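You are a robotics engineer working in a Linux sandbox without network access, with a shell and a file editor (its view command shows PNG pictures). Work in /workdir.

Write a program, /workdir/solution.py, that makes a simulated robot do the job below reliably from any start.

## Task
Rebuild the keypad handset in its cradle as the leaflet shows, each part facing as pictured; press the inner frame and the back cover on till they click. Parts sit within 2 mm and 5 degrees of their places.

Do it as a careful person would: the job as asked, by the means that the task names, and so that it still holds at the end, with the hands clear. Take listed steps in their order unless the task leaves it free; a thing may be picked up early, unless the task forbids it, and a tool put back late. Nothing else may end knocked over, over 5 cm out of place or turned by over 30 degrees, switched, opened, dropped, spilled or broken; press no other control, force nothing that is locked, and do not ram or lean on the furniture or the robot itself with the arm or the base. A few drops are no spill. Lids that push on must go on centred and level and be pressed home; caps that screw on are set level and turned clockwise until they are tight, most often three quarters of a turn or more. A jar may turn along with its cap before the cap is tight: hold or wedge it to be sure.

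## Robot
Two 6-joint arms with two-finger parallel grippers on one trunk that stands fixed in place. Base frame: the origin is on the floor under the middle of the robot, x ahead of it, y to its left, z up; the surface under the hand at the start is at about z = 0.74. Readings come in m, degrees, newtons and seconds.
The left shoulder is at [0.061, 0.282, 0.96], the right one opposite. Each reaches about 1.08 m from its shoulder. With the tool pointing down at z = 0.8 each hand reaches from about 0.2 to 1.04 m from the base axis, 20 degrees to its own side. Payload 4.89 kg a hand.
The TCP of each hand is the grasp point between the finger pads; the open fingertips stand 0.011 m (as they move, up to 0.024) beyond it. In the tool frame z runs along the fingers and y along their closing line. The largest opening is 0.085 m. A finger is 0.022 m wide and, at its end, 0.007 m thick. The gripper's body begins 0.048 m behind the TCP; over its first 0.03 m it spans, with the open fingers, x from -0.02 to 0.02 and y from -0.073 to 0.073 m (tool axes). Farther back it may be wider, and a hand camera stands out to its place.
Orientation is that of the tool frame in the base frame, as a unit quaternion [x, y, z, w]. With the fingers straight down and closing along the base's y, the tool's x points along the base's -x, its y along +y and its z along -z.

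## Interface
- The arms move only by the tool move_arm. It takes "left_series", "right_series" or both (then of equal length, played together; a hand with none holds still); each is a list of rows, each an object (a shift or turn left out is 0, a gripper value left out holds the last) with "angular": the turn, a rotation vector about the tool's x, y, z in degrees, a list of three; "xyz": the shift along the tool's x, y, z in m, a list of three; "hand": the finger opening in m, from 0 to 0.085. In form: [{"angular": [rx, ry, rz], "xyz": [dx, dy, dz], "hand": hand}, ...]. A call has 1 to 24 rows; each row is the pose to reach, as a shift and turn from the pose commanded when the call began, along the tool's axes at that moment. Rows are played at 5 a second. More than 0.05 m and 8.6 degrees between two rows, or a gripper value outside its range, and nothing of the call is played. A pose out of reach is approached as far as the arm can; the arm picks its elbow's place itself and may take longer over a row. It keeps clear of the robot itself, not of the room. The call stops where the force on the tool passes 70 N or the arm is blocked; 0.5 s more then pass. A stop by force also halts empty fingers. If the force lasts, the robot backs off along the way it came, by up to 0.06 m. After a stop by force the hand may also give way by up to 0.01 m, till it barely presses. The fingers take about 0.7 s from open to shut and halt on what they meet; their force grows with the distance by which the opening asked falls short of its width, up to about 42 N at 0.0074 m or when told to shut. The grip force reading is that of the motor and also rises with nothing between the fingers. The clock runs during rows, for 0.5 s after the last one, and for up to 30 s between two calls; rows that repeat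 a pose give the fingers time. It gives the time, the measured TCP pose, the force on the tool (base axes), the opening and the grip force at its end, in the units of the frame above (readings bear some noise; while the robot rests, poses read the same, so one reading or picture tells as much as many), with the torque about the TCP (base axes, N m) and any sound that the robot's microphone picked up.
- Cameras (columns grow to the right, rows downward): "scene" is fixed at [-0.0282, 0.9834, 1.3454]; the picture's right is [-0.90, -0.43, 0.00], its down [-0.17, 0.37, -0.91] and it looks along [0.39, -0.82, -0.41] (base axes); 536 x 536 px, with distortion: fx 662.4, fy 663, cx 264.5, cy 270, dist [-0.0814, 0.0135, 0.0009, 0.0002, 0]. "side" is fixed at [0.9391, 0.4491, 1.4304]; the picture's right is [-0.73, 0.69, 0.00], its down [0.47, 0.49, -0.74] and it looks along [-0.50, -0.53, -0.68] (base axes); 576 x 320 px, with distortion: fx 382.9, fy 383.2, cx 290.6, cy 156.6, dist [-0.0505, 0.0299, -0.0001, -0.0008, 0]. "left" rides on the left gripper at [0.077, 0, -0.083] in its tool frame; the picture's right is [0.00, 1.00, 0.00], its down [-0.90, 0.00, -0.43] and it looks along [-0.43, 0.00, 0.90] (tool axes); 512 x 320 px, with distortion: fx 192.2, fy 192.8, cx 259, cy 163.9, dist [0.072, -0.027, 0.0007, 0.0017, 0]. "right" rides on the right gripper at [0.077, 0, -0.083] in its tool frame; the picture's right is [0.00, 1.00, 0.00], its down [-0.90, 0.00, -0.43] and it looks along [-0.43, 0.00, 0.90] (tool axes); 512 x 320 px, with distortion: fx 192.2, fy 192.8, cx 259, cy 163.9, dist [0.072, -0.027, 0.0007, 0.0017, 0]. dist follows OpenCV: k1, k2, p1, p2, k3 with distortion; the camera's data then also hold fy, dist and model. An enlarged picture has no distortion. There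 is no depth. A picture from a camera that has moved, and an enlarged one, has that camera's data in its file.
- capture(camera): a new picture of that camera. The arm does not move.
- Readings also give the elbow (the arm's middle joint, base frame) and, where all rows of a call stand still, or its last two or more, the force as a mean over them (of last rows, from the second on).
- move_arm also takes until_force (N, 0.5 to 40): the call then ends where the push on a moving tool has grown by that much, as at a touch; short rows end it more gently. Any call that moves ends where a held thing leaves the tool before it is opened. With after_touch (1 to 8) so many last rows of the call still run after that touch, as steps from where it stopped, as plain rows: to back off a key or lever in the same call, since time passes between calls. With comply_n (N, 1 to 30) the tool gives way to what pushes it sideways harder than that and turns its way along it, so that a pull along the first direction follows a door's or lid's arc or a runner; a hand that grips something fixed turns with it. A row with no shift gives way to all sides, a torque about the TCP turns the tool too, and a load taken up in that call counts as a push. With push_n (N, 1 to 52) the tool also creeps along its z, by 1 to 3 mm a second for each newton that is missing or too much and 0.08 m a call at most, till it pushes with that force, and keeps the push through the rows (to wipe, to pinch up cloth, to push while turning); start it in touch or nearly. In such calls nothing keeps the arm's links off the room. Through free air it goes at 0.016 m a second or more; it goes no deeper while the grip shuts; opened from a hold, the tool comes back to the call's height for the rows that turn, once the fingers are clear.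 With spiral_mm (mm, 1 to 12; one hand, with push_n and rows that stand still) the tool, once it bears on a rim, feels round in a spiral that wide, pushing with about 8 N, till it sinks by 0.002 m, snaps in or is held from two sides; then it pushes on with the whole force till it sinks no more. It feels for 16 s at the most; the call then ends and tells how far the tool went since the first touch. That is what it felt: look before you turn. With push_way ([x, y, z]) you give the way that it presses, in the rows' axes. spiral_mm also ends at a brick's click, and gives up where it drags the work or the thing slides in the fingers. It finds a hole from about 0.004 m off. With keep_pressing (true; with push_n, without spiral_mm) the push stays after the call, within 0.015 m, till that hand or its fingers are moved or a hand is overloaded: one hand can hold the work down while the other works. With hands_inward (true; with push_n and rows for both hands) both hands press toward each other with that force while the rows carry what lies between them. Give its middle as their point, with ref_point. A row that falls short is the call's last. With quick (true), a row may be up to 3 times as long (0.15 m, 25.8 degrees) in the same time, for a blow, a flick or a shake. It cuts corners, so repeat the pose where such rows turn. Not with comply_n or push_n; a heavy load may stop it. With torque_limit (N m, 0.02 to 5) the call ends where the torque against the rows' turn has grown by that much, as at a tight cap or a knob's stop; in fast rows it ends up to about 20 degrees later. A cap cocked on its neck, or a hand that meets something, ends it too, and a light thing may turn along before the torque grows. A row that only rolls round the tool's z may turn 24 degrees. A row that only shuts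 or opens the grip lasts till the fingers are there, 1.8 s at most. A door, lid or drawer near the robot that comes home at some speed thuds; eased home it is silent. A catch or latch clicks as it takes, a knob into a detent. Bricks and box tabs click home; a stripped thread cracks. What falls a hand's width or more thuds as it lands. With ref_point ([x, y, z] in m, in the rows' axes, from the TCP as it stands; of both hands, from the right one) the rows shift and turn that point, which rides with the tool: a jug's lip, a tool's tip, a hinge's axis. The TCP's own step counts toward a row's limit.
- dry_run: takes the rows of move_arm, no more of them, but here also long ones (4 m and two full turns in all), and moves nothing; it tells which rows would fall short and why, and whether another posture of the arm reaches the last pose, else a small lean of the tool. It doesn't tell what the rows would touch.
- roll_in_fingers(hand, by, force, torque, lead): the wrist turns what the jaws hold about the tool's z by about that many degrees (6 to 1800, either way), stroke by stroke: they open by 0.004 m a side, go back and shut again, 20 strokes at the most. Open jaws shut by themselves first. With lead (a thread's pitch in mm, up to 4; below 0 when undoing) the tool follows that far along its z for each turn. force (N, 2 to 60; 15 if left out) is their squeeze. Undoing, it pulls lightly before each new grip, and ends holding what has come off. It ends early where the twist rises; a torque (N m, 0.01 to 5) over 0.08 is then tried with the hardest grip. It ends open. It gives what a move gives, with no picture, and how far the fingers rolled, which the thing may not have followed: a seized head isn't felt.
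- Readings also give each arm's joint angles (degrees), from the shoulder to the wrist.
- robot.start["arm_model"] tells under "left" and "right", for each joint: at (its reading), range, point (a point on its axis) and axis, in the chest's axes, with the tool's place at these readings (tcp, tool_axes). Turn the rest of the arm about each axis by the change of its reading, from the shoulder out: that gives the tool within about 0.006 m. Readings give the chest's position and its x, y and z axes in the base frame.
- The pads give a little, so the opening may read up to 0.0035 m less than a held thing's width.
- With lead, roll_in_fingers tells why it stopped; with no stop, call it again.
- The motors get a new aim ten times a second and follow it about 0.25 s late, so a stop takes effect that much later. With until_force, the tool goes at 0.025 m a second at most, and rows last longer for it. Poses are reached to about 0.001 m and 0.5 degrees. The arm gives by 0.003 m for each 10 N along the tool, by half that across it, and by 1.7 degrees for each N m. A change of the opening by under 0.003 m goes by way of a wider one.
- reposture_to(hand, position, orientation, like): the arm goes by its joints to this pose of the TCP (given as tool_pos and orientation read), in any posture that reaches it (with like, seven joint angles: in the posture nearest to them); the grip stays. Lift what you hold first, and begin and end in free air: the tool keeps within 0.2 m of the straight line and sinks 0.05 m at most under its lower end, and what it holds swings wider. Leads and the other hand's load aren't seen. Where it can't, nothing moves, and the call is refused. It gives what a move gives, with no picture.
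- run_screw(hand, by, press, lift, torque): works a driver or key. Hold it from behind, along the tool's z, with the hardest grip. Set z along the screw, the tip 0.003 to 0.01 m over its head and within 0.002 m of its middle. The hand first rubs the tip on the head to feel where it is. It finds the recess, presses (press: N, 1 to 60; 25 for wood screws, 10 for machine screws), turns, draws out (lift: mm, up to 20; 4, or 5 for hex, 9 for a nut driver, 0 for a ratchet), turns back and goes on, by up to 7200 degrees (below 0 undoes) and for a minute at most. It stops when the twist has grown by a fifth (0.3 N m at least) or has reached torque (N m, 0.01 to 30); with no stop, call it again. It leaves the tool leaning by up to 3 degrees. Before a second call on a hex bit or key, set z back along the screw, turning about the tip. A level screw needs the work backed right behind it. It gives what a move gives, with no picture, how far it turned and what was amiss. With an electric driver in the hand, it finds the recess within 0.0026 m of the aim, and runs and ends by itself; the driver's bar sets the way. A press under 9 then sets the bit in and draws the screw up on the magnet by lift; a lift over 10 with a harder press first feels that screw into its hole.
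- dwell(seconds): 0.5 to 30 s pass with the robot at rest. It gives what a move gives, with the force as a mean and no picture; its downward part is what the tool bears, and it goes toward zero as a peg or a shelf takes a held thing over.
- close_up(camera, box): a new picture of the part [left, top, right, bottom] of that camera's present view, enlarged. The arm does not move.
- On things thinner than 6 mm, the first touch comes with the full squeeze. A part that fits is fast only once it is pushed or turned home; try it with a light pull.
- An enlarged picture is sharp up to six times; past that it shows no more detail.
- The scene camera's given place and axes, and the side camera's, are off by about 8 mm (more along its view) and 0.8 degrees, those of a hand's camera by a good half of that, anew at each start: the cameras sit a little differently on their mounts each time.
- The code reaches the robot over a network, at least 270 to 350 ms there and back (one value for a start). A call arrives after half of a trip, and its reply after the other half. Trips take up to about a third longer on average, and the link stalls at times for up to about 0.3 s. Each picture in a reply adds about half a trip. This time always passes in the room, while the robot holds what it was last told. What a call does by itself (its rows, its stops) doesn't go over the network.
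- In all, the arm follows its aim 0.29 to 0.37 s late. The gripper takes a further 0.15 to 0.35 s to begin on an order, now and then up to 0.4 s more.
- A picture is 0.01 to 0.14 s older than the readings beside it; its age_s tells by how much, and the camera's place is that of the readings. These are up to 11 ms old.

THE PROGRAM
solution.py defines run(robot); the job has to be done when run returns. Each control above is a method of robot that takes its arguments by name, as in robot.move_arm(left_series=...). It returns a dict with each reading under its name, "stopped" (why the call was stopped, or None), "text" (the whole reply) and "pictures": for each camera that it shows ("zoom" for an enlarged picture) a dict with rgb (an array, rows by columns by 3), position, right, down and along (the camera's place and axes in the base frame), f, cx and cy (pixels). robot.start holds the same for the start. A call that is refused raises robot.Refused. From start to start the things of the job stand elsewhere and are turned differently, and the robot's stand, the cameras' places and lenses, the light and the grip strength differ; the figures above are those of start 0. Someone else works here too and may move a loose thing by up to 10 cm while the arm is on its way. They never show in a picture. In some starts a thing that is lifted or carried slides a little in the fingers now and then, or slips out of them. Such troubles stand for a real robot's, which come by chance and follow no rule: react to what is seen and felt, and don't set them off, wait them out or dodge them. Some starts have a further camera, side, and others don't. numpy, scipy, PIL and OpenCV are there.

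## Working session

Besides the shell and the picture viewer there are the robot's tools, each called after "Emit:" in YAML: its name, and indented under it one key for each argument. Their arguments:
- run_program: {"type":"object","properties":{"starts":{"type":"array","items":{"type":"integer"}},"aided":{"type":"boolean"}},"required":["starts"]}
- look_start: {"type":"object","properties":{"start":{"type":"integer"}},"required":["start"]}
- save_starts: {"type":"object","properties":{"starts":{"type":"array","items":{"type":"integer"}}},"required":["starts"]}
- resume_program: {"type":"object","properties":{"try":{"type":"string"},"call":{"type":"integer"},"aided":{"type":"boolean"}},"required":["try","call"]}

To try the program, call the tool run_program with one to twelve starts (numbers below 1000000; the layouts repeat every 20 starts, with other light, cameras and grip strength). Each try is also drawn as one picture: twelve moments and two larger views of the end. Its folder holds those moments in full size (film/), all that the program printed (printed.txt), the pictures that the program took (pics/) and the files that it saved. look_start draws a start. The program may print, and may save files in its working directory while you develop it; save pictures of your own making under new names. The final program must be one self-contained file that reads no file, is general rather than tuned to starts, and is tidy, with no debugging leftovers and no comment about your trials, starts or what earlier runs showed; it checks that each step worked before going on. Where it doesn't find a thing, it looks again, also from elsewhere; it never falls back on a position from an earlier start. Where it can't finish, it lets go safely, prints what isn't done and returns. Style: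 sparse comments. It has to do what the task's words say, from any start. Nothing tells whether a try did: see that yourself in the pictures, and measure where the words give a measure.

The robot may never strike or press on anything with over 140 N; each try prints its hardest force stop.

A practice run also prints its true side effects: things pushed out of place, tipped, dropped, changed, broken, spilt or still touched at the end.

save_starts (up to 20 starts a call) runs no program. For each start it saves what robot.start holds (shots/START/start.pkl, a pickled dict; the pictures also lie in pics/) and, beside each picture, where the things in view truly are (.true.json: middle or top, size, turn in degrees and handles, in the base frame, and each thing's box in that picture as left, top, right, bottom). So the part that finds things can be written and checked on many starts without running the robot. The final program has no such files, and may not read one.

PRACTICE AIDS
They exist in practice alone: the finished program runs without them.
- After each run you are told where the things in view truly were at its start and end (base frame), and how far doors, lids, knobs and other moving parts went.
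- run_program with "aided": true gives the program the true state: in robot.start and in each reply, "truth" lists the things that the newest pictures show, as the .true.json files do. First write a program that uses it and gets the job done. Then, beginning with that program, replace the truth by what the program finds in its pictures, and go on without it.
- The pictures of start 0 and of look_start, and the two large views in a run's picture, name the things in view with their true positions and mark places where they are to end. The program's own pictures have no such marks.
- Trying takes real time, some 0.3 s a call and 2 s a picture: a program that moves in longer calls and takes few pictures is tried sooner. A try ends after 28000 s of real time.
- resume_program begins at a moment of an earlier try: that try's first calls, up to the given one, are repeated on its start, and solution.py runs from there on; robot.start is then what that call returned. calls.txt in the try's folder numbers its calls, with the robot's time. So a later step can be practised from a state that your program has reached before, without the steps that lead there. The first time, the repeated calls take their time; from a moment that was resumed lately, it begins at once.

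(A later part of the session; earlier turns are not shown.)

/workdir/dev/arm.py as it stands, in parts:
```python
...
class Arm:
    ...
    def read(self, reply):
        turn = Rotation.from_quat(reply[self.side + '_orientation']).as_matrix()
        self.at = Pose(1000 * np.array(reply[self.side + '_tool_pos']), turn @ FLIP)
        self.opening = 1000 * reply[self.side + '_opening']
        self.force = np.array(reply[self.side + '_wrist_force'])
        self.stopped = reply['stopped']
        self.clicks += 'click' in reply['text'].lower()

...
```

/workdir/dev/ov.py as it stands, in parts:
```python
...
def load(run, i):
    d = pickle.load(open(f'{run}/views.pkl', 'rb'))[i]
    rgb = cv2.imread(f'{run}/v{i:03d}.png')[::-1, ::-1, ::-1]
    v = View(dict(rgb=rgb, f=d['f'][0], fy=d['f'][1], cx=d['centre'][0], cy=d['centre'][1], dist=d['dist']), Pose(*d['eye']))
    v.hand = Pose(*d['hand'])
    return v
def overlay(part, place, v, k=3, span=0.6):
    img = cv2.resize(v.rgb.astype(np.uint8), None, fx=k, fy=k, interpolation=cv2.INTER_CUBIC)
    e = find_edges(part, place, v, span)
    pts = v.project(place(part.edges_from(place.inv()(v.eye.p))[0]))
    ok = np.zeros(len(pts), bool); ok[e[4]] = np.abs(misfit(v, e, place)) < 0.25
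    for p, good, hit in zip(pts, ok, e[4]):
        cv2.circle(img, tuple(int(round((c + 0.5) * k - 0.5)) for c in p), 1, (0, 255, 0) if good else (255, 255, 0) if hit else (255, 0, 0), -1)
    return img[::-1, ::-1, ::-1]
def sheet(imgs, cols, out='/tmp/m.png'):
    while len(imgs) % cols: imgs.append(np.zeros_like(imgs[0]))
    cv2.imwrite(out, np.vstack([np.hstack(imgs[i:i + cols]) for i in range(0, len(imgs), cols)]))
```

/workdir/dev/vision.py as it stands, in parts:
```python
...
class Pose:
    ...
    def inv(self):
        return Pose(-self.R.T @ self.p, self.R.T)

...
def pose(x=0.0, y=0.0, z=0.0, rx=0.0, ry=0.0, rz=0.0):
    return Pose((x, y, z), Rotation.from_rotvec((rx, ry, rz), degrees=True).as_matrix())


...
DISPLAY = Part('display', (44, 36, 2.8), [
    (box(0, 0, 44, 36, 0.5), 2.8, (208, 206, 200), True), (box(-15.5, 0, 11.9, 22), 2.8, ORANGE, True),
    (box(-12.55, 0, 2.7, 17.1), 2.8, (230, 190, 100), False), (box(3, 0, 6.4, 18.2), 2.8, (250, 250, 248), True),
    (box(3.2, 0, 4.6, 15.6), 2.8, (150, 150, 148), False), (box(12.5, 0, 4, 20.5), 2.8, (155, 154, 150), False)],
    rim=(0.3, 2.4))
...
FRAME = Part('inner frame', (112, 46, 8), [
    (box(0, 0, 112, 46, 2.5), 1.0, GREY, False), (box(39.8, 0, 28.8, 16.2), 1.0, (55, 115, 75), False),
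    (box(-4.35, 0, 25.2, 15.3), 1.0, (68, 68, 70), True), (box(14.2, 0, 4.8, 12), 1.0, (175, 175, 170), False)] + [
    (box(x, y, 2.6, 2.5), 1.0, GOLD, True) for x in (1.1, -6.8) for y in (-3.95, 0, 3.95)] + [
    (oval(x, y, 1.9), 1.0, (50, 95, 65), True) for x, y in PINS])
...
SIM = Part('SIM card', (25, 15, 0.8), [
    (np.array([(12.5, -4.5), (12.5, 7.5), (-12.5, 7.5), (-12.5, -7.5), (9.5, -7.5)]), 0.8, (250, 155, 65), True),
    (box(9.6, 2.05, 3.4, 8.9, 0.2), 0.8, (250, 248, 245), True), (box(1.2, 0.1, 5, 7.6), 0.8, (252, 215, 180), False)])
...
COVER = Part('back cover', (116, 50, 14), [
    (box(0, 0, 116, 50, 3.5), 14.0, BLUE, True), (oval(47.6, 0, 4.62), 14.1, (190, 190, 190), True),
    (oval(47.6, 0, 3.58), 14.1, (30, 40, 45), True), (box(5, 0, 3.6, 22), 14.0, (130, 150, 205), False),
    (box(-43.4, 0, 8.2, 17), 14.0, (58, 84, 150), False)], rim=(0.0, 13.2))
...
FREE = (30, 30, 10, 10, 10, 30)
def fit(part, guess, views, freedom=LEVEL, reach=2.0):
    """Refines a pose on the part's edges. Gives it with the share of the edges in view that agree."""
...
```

View /tmp/m.png

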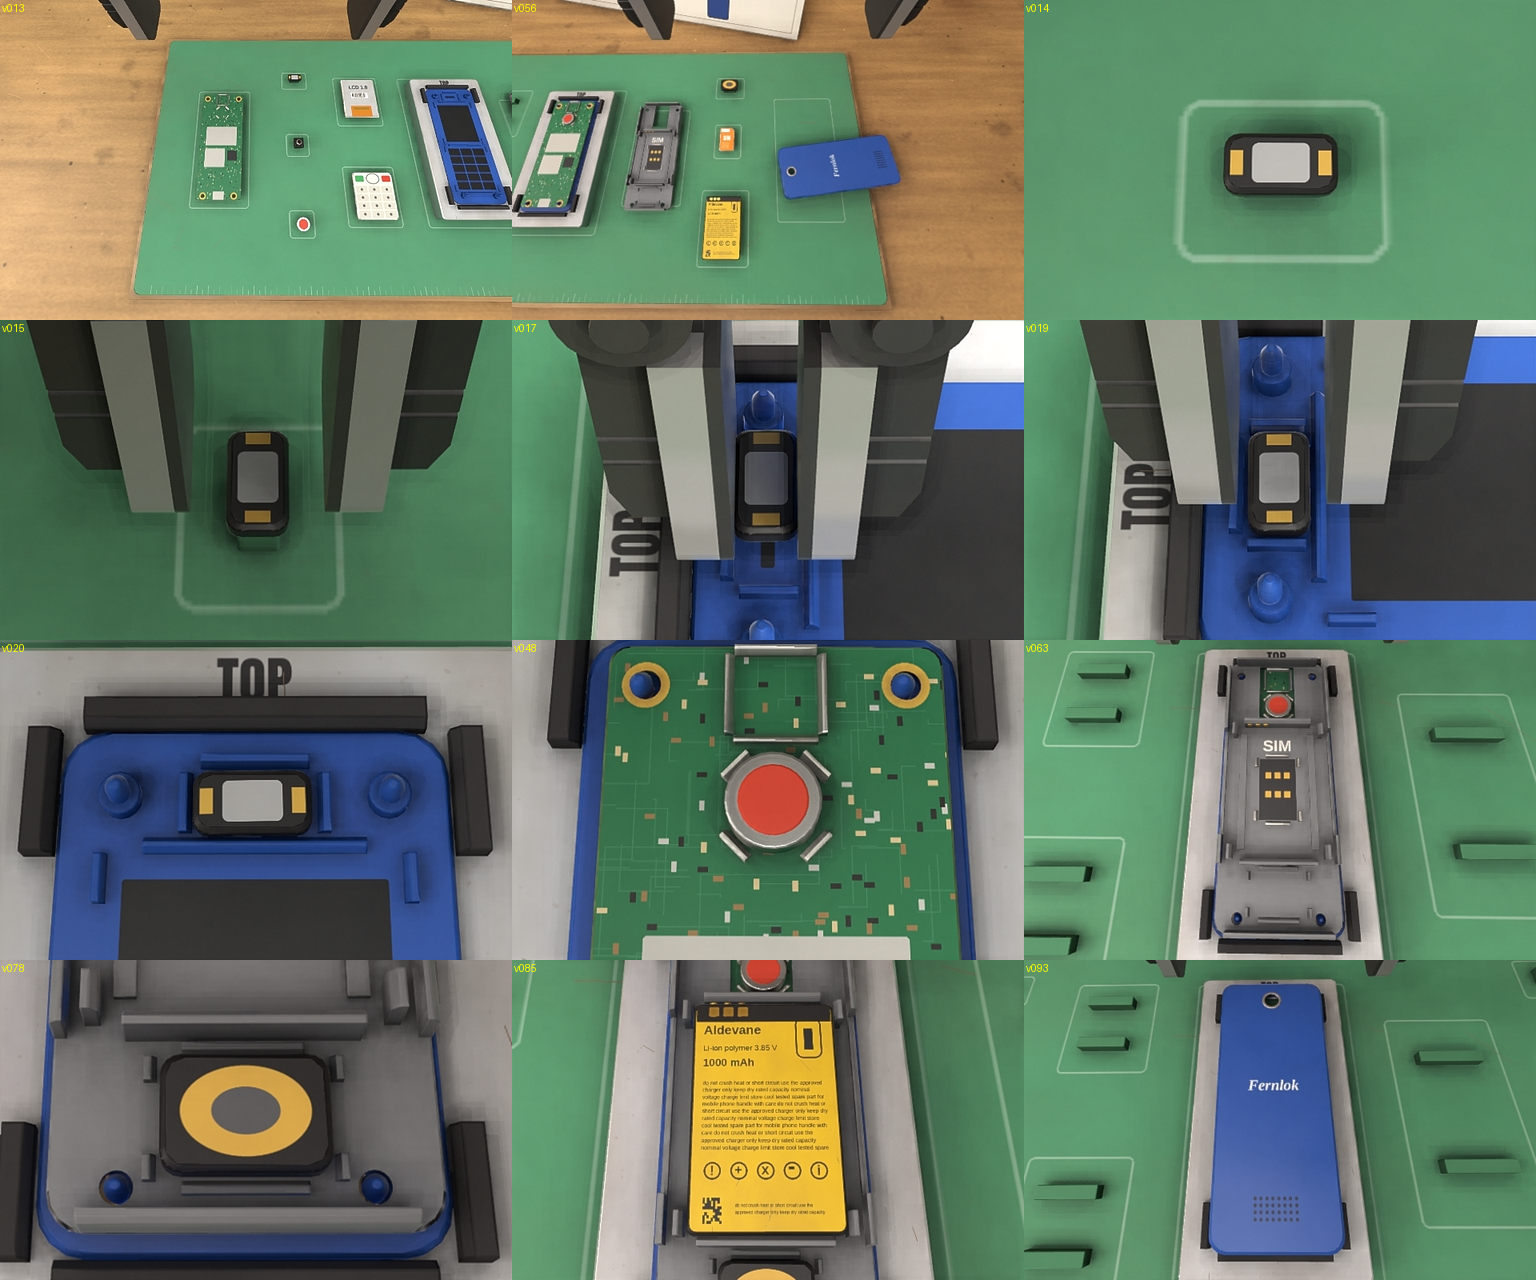

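```bash
cd /workdir; cat > /tmp/a.py <<'E'
exec(open('/workdir/dev/ov.py').read())
R='runs/015_start1'
imgs=[]
def reach(opening): return np.sqrt(57.0 ** 2 - ((opening - 12.3) / 2) ** 2) - 32.9
for i,part,tip,w in ((67,SIM,-2.3,15),(68,SIM,-2.3,15),(69,SIM,-2.3,15),(60,FRAME,-1,46),(24,DISPLAY,-0.4,36),(89,COVER,5,50)):
    v=load(R,i)
    for rz in ((0,180) if part is COVER else (0,)):
        g=v.hand*pose(0,0,-tip-reach(w),rz=rz)
        p,s=fit(part,g,[v])
        f,s2=fit(part,p,[v],FREE)
        print(i,part.name,(g.inv()*p).p,(g.inv()*p).turn,s,(g.inv()*f).p,(g.inv()*f).turn,s2)
        if rz==0: imgs.append(overlay(part,p,v,2))
sheet(imgs,2)
E
python3 /tmp/a.py
```

```text
67 SIM card [0.28 0.07 0.  ] [-0.   -0.   -0.84] 0.5053763440860215 [ 1.42 -0.01 -1.72] [-1.38 -2.88 -1.05] 0.6129032258064516
68 SIM card [0.22 0.09 0.  ] [ 0.   -0.   -0.31] 0.6881720430107527 [-1.04  0.07  1.5 ] [-0.16 -0.14 -0.08] 0.7741935483870968
69 SIM card [0.21 0.18 0.  ] [-0.   -0.   -0.81] 0.7526881720430108 [ 1.49  0.13 -1.88] [-0.25 -2.77 -0.19] 0.7634408602150538
60 inner frame [0.47 0.01 0.  ] [ 0.   -0.   -0.17] 0.8625 [ 0.6   0.01 -0.15] [ 0.3  -0.36 -0.09] 0.875
24 display [ 0.17 -0.03  0.  ] [ 0.    0.   -0.12] 0.8850574712643678 [ 0.03 -0.03  0.18] [ 0.16  0.31 -0.1 ] 0.8793103448275862
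89 back cover [ 1.04 -0.01  0.  ] [-0.   0.   0.2] 0.8528138528138528 [ 1.13 -0.11  0.  ] [-0.79  0.05  0.19] 0.8441558441558441
89 back cover [-0.54  0.02  0.  ] [-0.    0.    0.19] 0.46551724137931033 [-0.6   0.1   0.15] [0.85 0.3  0.22] 0.5129310344827587
```

View /tmp/m.png

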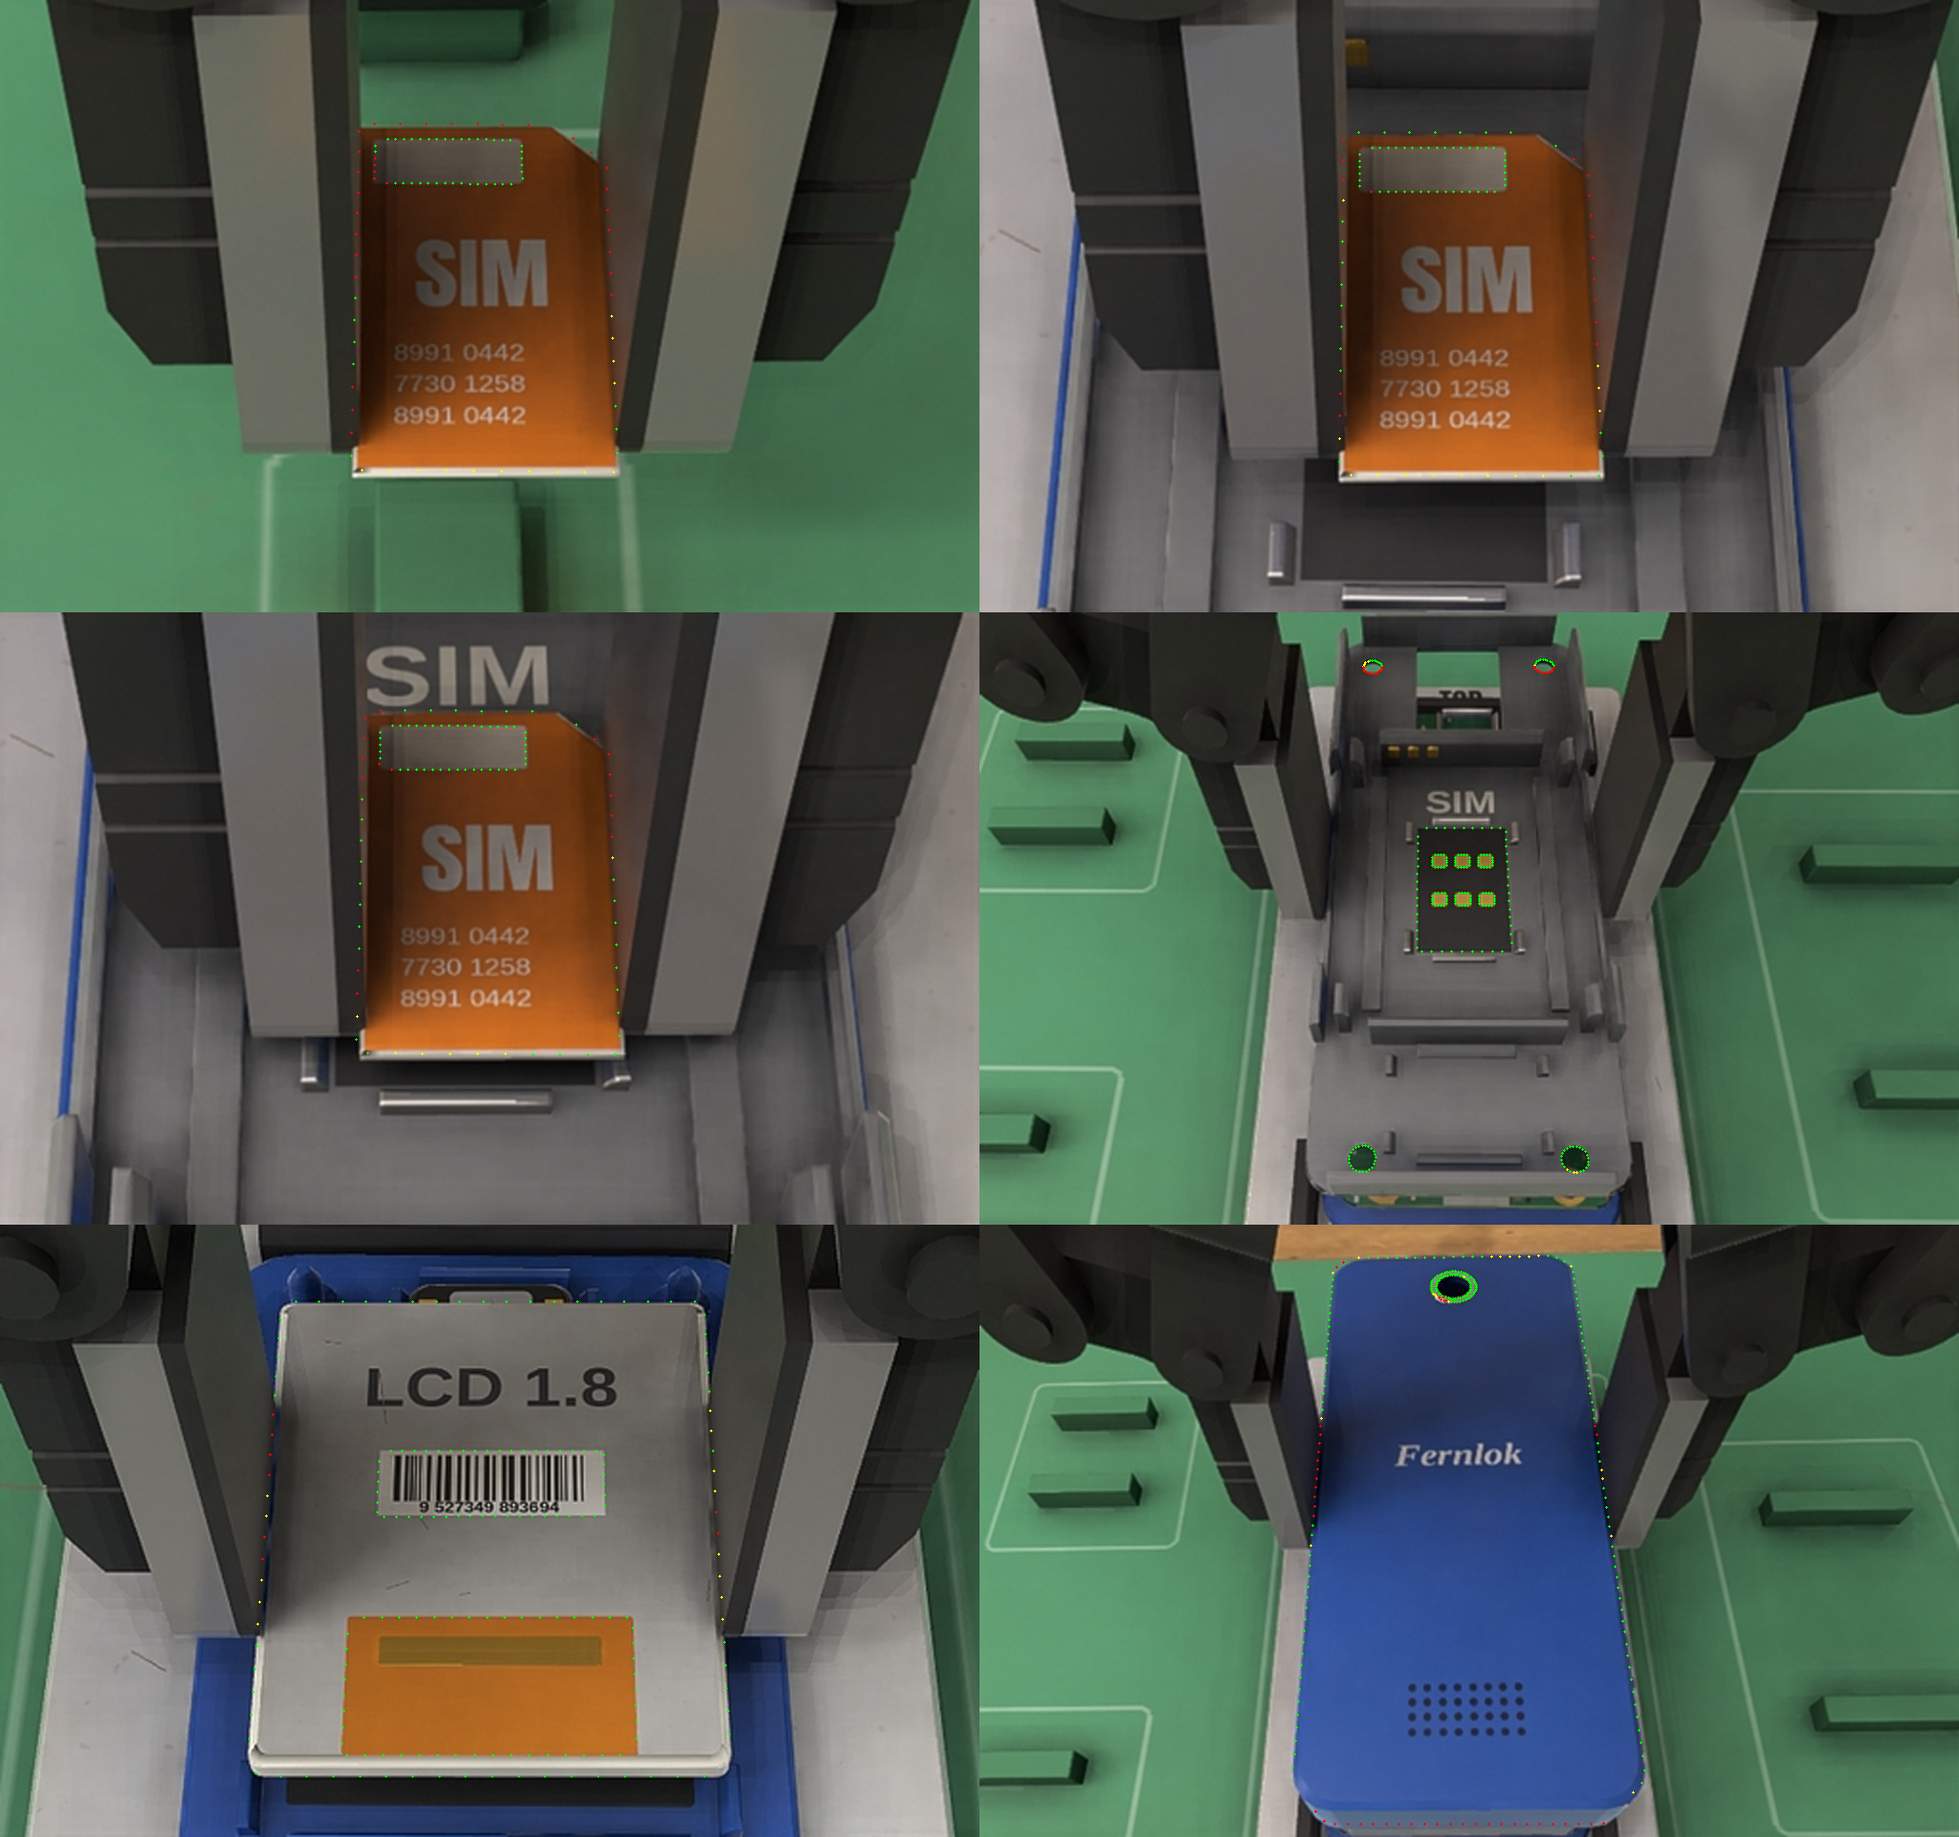

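```bash
cd /workdir; ls shots/0 shots/0/pics; python3 -c "
import json;d=json.load(open('shots/0/pics/000_scene.true.json'));print(type(d));
for t in (d if isinstance(d,list) else d.values()): print(t)" | cut -c1-400; sed -n 1,48p dev/e1.py; cat dev/e2.py; grep -h "left the tool" runs/*/trace.txt runs/*/log.txt runs/*/printed.txt | head -3 | cut -c1-500
```

```text
shots/0:
pics
start.pkl

shots/0/pics:
000_left.json
000_left.png
000_left.true.json
000_right.json
000_right.png
000_right.true.json
000_scene.json
000_scene.png
000_scene.true.json
000_side.json
000_side.png
000_side.true.json
<class 'dict'>
0.0
[{'name': 'white keypad', 'centre': [0.463, 0.145, 0.756], 'size': [0.038, 0.042, 0.003], 'yaw': -90.0, 'tilt': 0, 'foot_top_z': [0.755, 0.758], 'box': [201, 346, 232, 362]}, {'name': 'silver display', 'centre': [0.563, 0.145, 0.756], 'size': [0.036, 0.044, 0.003], 'yaw': -90.0, 'tilt': 0, 'foot_top_z': [0.755, 0.758], 'box': [152, 333, 183, 349]}, {'name': 'small black earpiece', 'centre': [0.588

def fine(arm, goal, within=(0.7, 0.7, 0.25), tries=5):
    asked, rests = np.zeros(3), []
    for k in range(tries):
        change = arm.at.inv() * goal
        if (np.abs(change.p) <= within).all():
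            return k
        rests.append(arm.at.p - asked)
        shift = goal.p - np.mean(rests, 0) - asked
        asked = asked + shift
        move = np.r_[arm.at.R.T @ shift, change.turn * (norm(change.turn) > 0.6)]
        count = int(norm(shift) / 4) + 1
        steps = [move * i / count for i in range(1, count + 1)]
        arm.play([move + (0, 0, 3, 0, 0, 0)] * (norm(shift) < 1.5) + steps, comply_n=8)
    return tries

def ramp(arm, values, **opt):
    rows = [{'xyz': [0, 0, 0], 'angular': [0, 0, 0], 'hand': v / 1000} for v in values]
    rep = arm.robot.move_arm(**{arm.side + '_series': rows}, **opt)
    arm.read(rep)
    return rep

def run(robot):
    C = np.array([413.0, 50.0])
    arms = {s: Arm(robot, s) for s in ('left', 'right')}
    for side, part, off, turn, w in (('left', KEYPAD, (-50, 95), 0, 38), ('left', MOTOR, (-75, 165), 0, 12), ('left', EARPIECE, (75, 165), -90, 8), ('left', BOARD, (0, 245), 0, 44),
                               ('right', SIM, (15, -170), 0, 15), ('right', SPEAKER, (80, -170), 0, 20)):
        arm = arms[side]
        xy = C + off
        top = 755 + part.size[2]
        arm.travel(pose(*xy, top + reach(w) + 8, rz=turn), 815, opening=w + 8)
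        for overlap in (2.4, 1.9, 1.5, 1.1, 0.7):
            goal = pose(*xy, top + reach(w) - overlap, rz=turn)
            k = fine(arm, goal)
            z0 = arm.at.p[2]
            rep = ramp(arm, [w - 1.6] * 2)
            out = [(round(arm.opening, 1), rep[side + '_finger_force'], round(arm.at.p[2] - z0, 1), arm.force[2])]
            arm.play([np.array([0, 0, 20, 0, 0, 0.])] * 2)
            rep = ramp(arm, [w - 1.6] * 1) if False else rep
            out.append((arm.opening, arm.stopped))
            v = arm.look_at(part, pose(*xy, 755 + arm.at.p[2] - z0))
            place, score = fit(part, pose(*xy, 755 + arm.at.p[2] - z0), [v], FREE)
            note(part.name, overlap, 'real', top + reach(w) - z0, k, out, 'seen', place.p - (*xy, 755 + arm.at.p[2] - z0), place.turn, score)
            if score < 0.5:
                break
            fine(arm, Pose((*goal.p[:2], z0 + 0.3), goal.R), (0.7, 0.7, 0.6), 2)
            ramp(arm, [w + 8] * 2)
        arm.go(arm.at.moved(z=30))

def run(robot):
    arm = Arm(robot, 'left')
    def series(tag, move, n, rows=1, **opt):
        out = []
        move = np.array(move, float)
        for i in range(n):
            before = arm.at
            arm.play([move * (k + 1) / rows for k in range(rows)], **opt)
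            d = before.inv() * arm.at
            out.append(np.r_[d.p, d.turn] if move[3:].any() else d.p)
        note(tag, move, opt)
        note(' '.join('(' + ','.join(f'{v:.1f}' for v in o) + ')' for o in out))
    C = dict(comply_n=8)
    for yaw in (0, 30):
        arm.travel(pose(430, 145, 860, rz=yaw), 850)
        series('x', (0.25, 0, 0, 0, 0, 0), 12, **C)
        series('x', (-1, 0, 0, 0, 0, 0), 6, **C)
        series('y', (0, 1.5, 0, 0, 0, 0), 6, **C)
        series('y', (0, -0.7, 0, 0, 0, 0), 8, **C)
        series('z', (0, 0, 0.35, 0, 0, 0), 9, **C)
    arm.travel(pose(430, 145, 860), 850)
    series('rz', (0, 0, 0, 0, 0, 0.15), 10, **C)
    series('ry', (0, 0, 0, 0, 0.15, 0), 10, **C)
    series('x', (0.25, 0, 0, 0, 0, 0), 12)
    series('x', (-1, 0, 0, 0, 0, 0), 8)
    series('x', (3.3, 0, 0, 0, 0, 0), 8, **C)
    series('x', (-3.3, 0, 0, 0, 0, 0), 8, rows=4, **C)
    series('x', (0.25, 0, 0, 0, 0, 0), 10, until_force=5)
157 268.7 left 6 [  0.07   0.07 -36.13] [0. 0. 0.] None {} -> [412.4 294.9 784.1] [-0.1, 0.6, -0.9] 0.0404 0.2 ['stopped in row 3 (left hand): the held thing left the tool; the commanded pose is now the measured one']
189 317.4 left 6 [  0.     0.   -31.73] [0. 0. 0.] None {} -> [338.3 215.1 787.9] [0.0, -0.3, -0.1] 0.0083 0.1 ['stopped in row 3 (left hand): the held thing left the tool; the commanded pose is now the measured one']
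369 605.2 right 3 [0. 0. 0.] [0. 0. 0.] 0.0165 {} -> [ 493.7 -119.9  783.3] [-0.6, 0.5, -0.3] 0.0133 0.2 ['stopped in row 2 (right hand): the held thing left the tool; the commanded pose is now the measured one']
```

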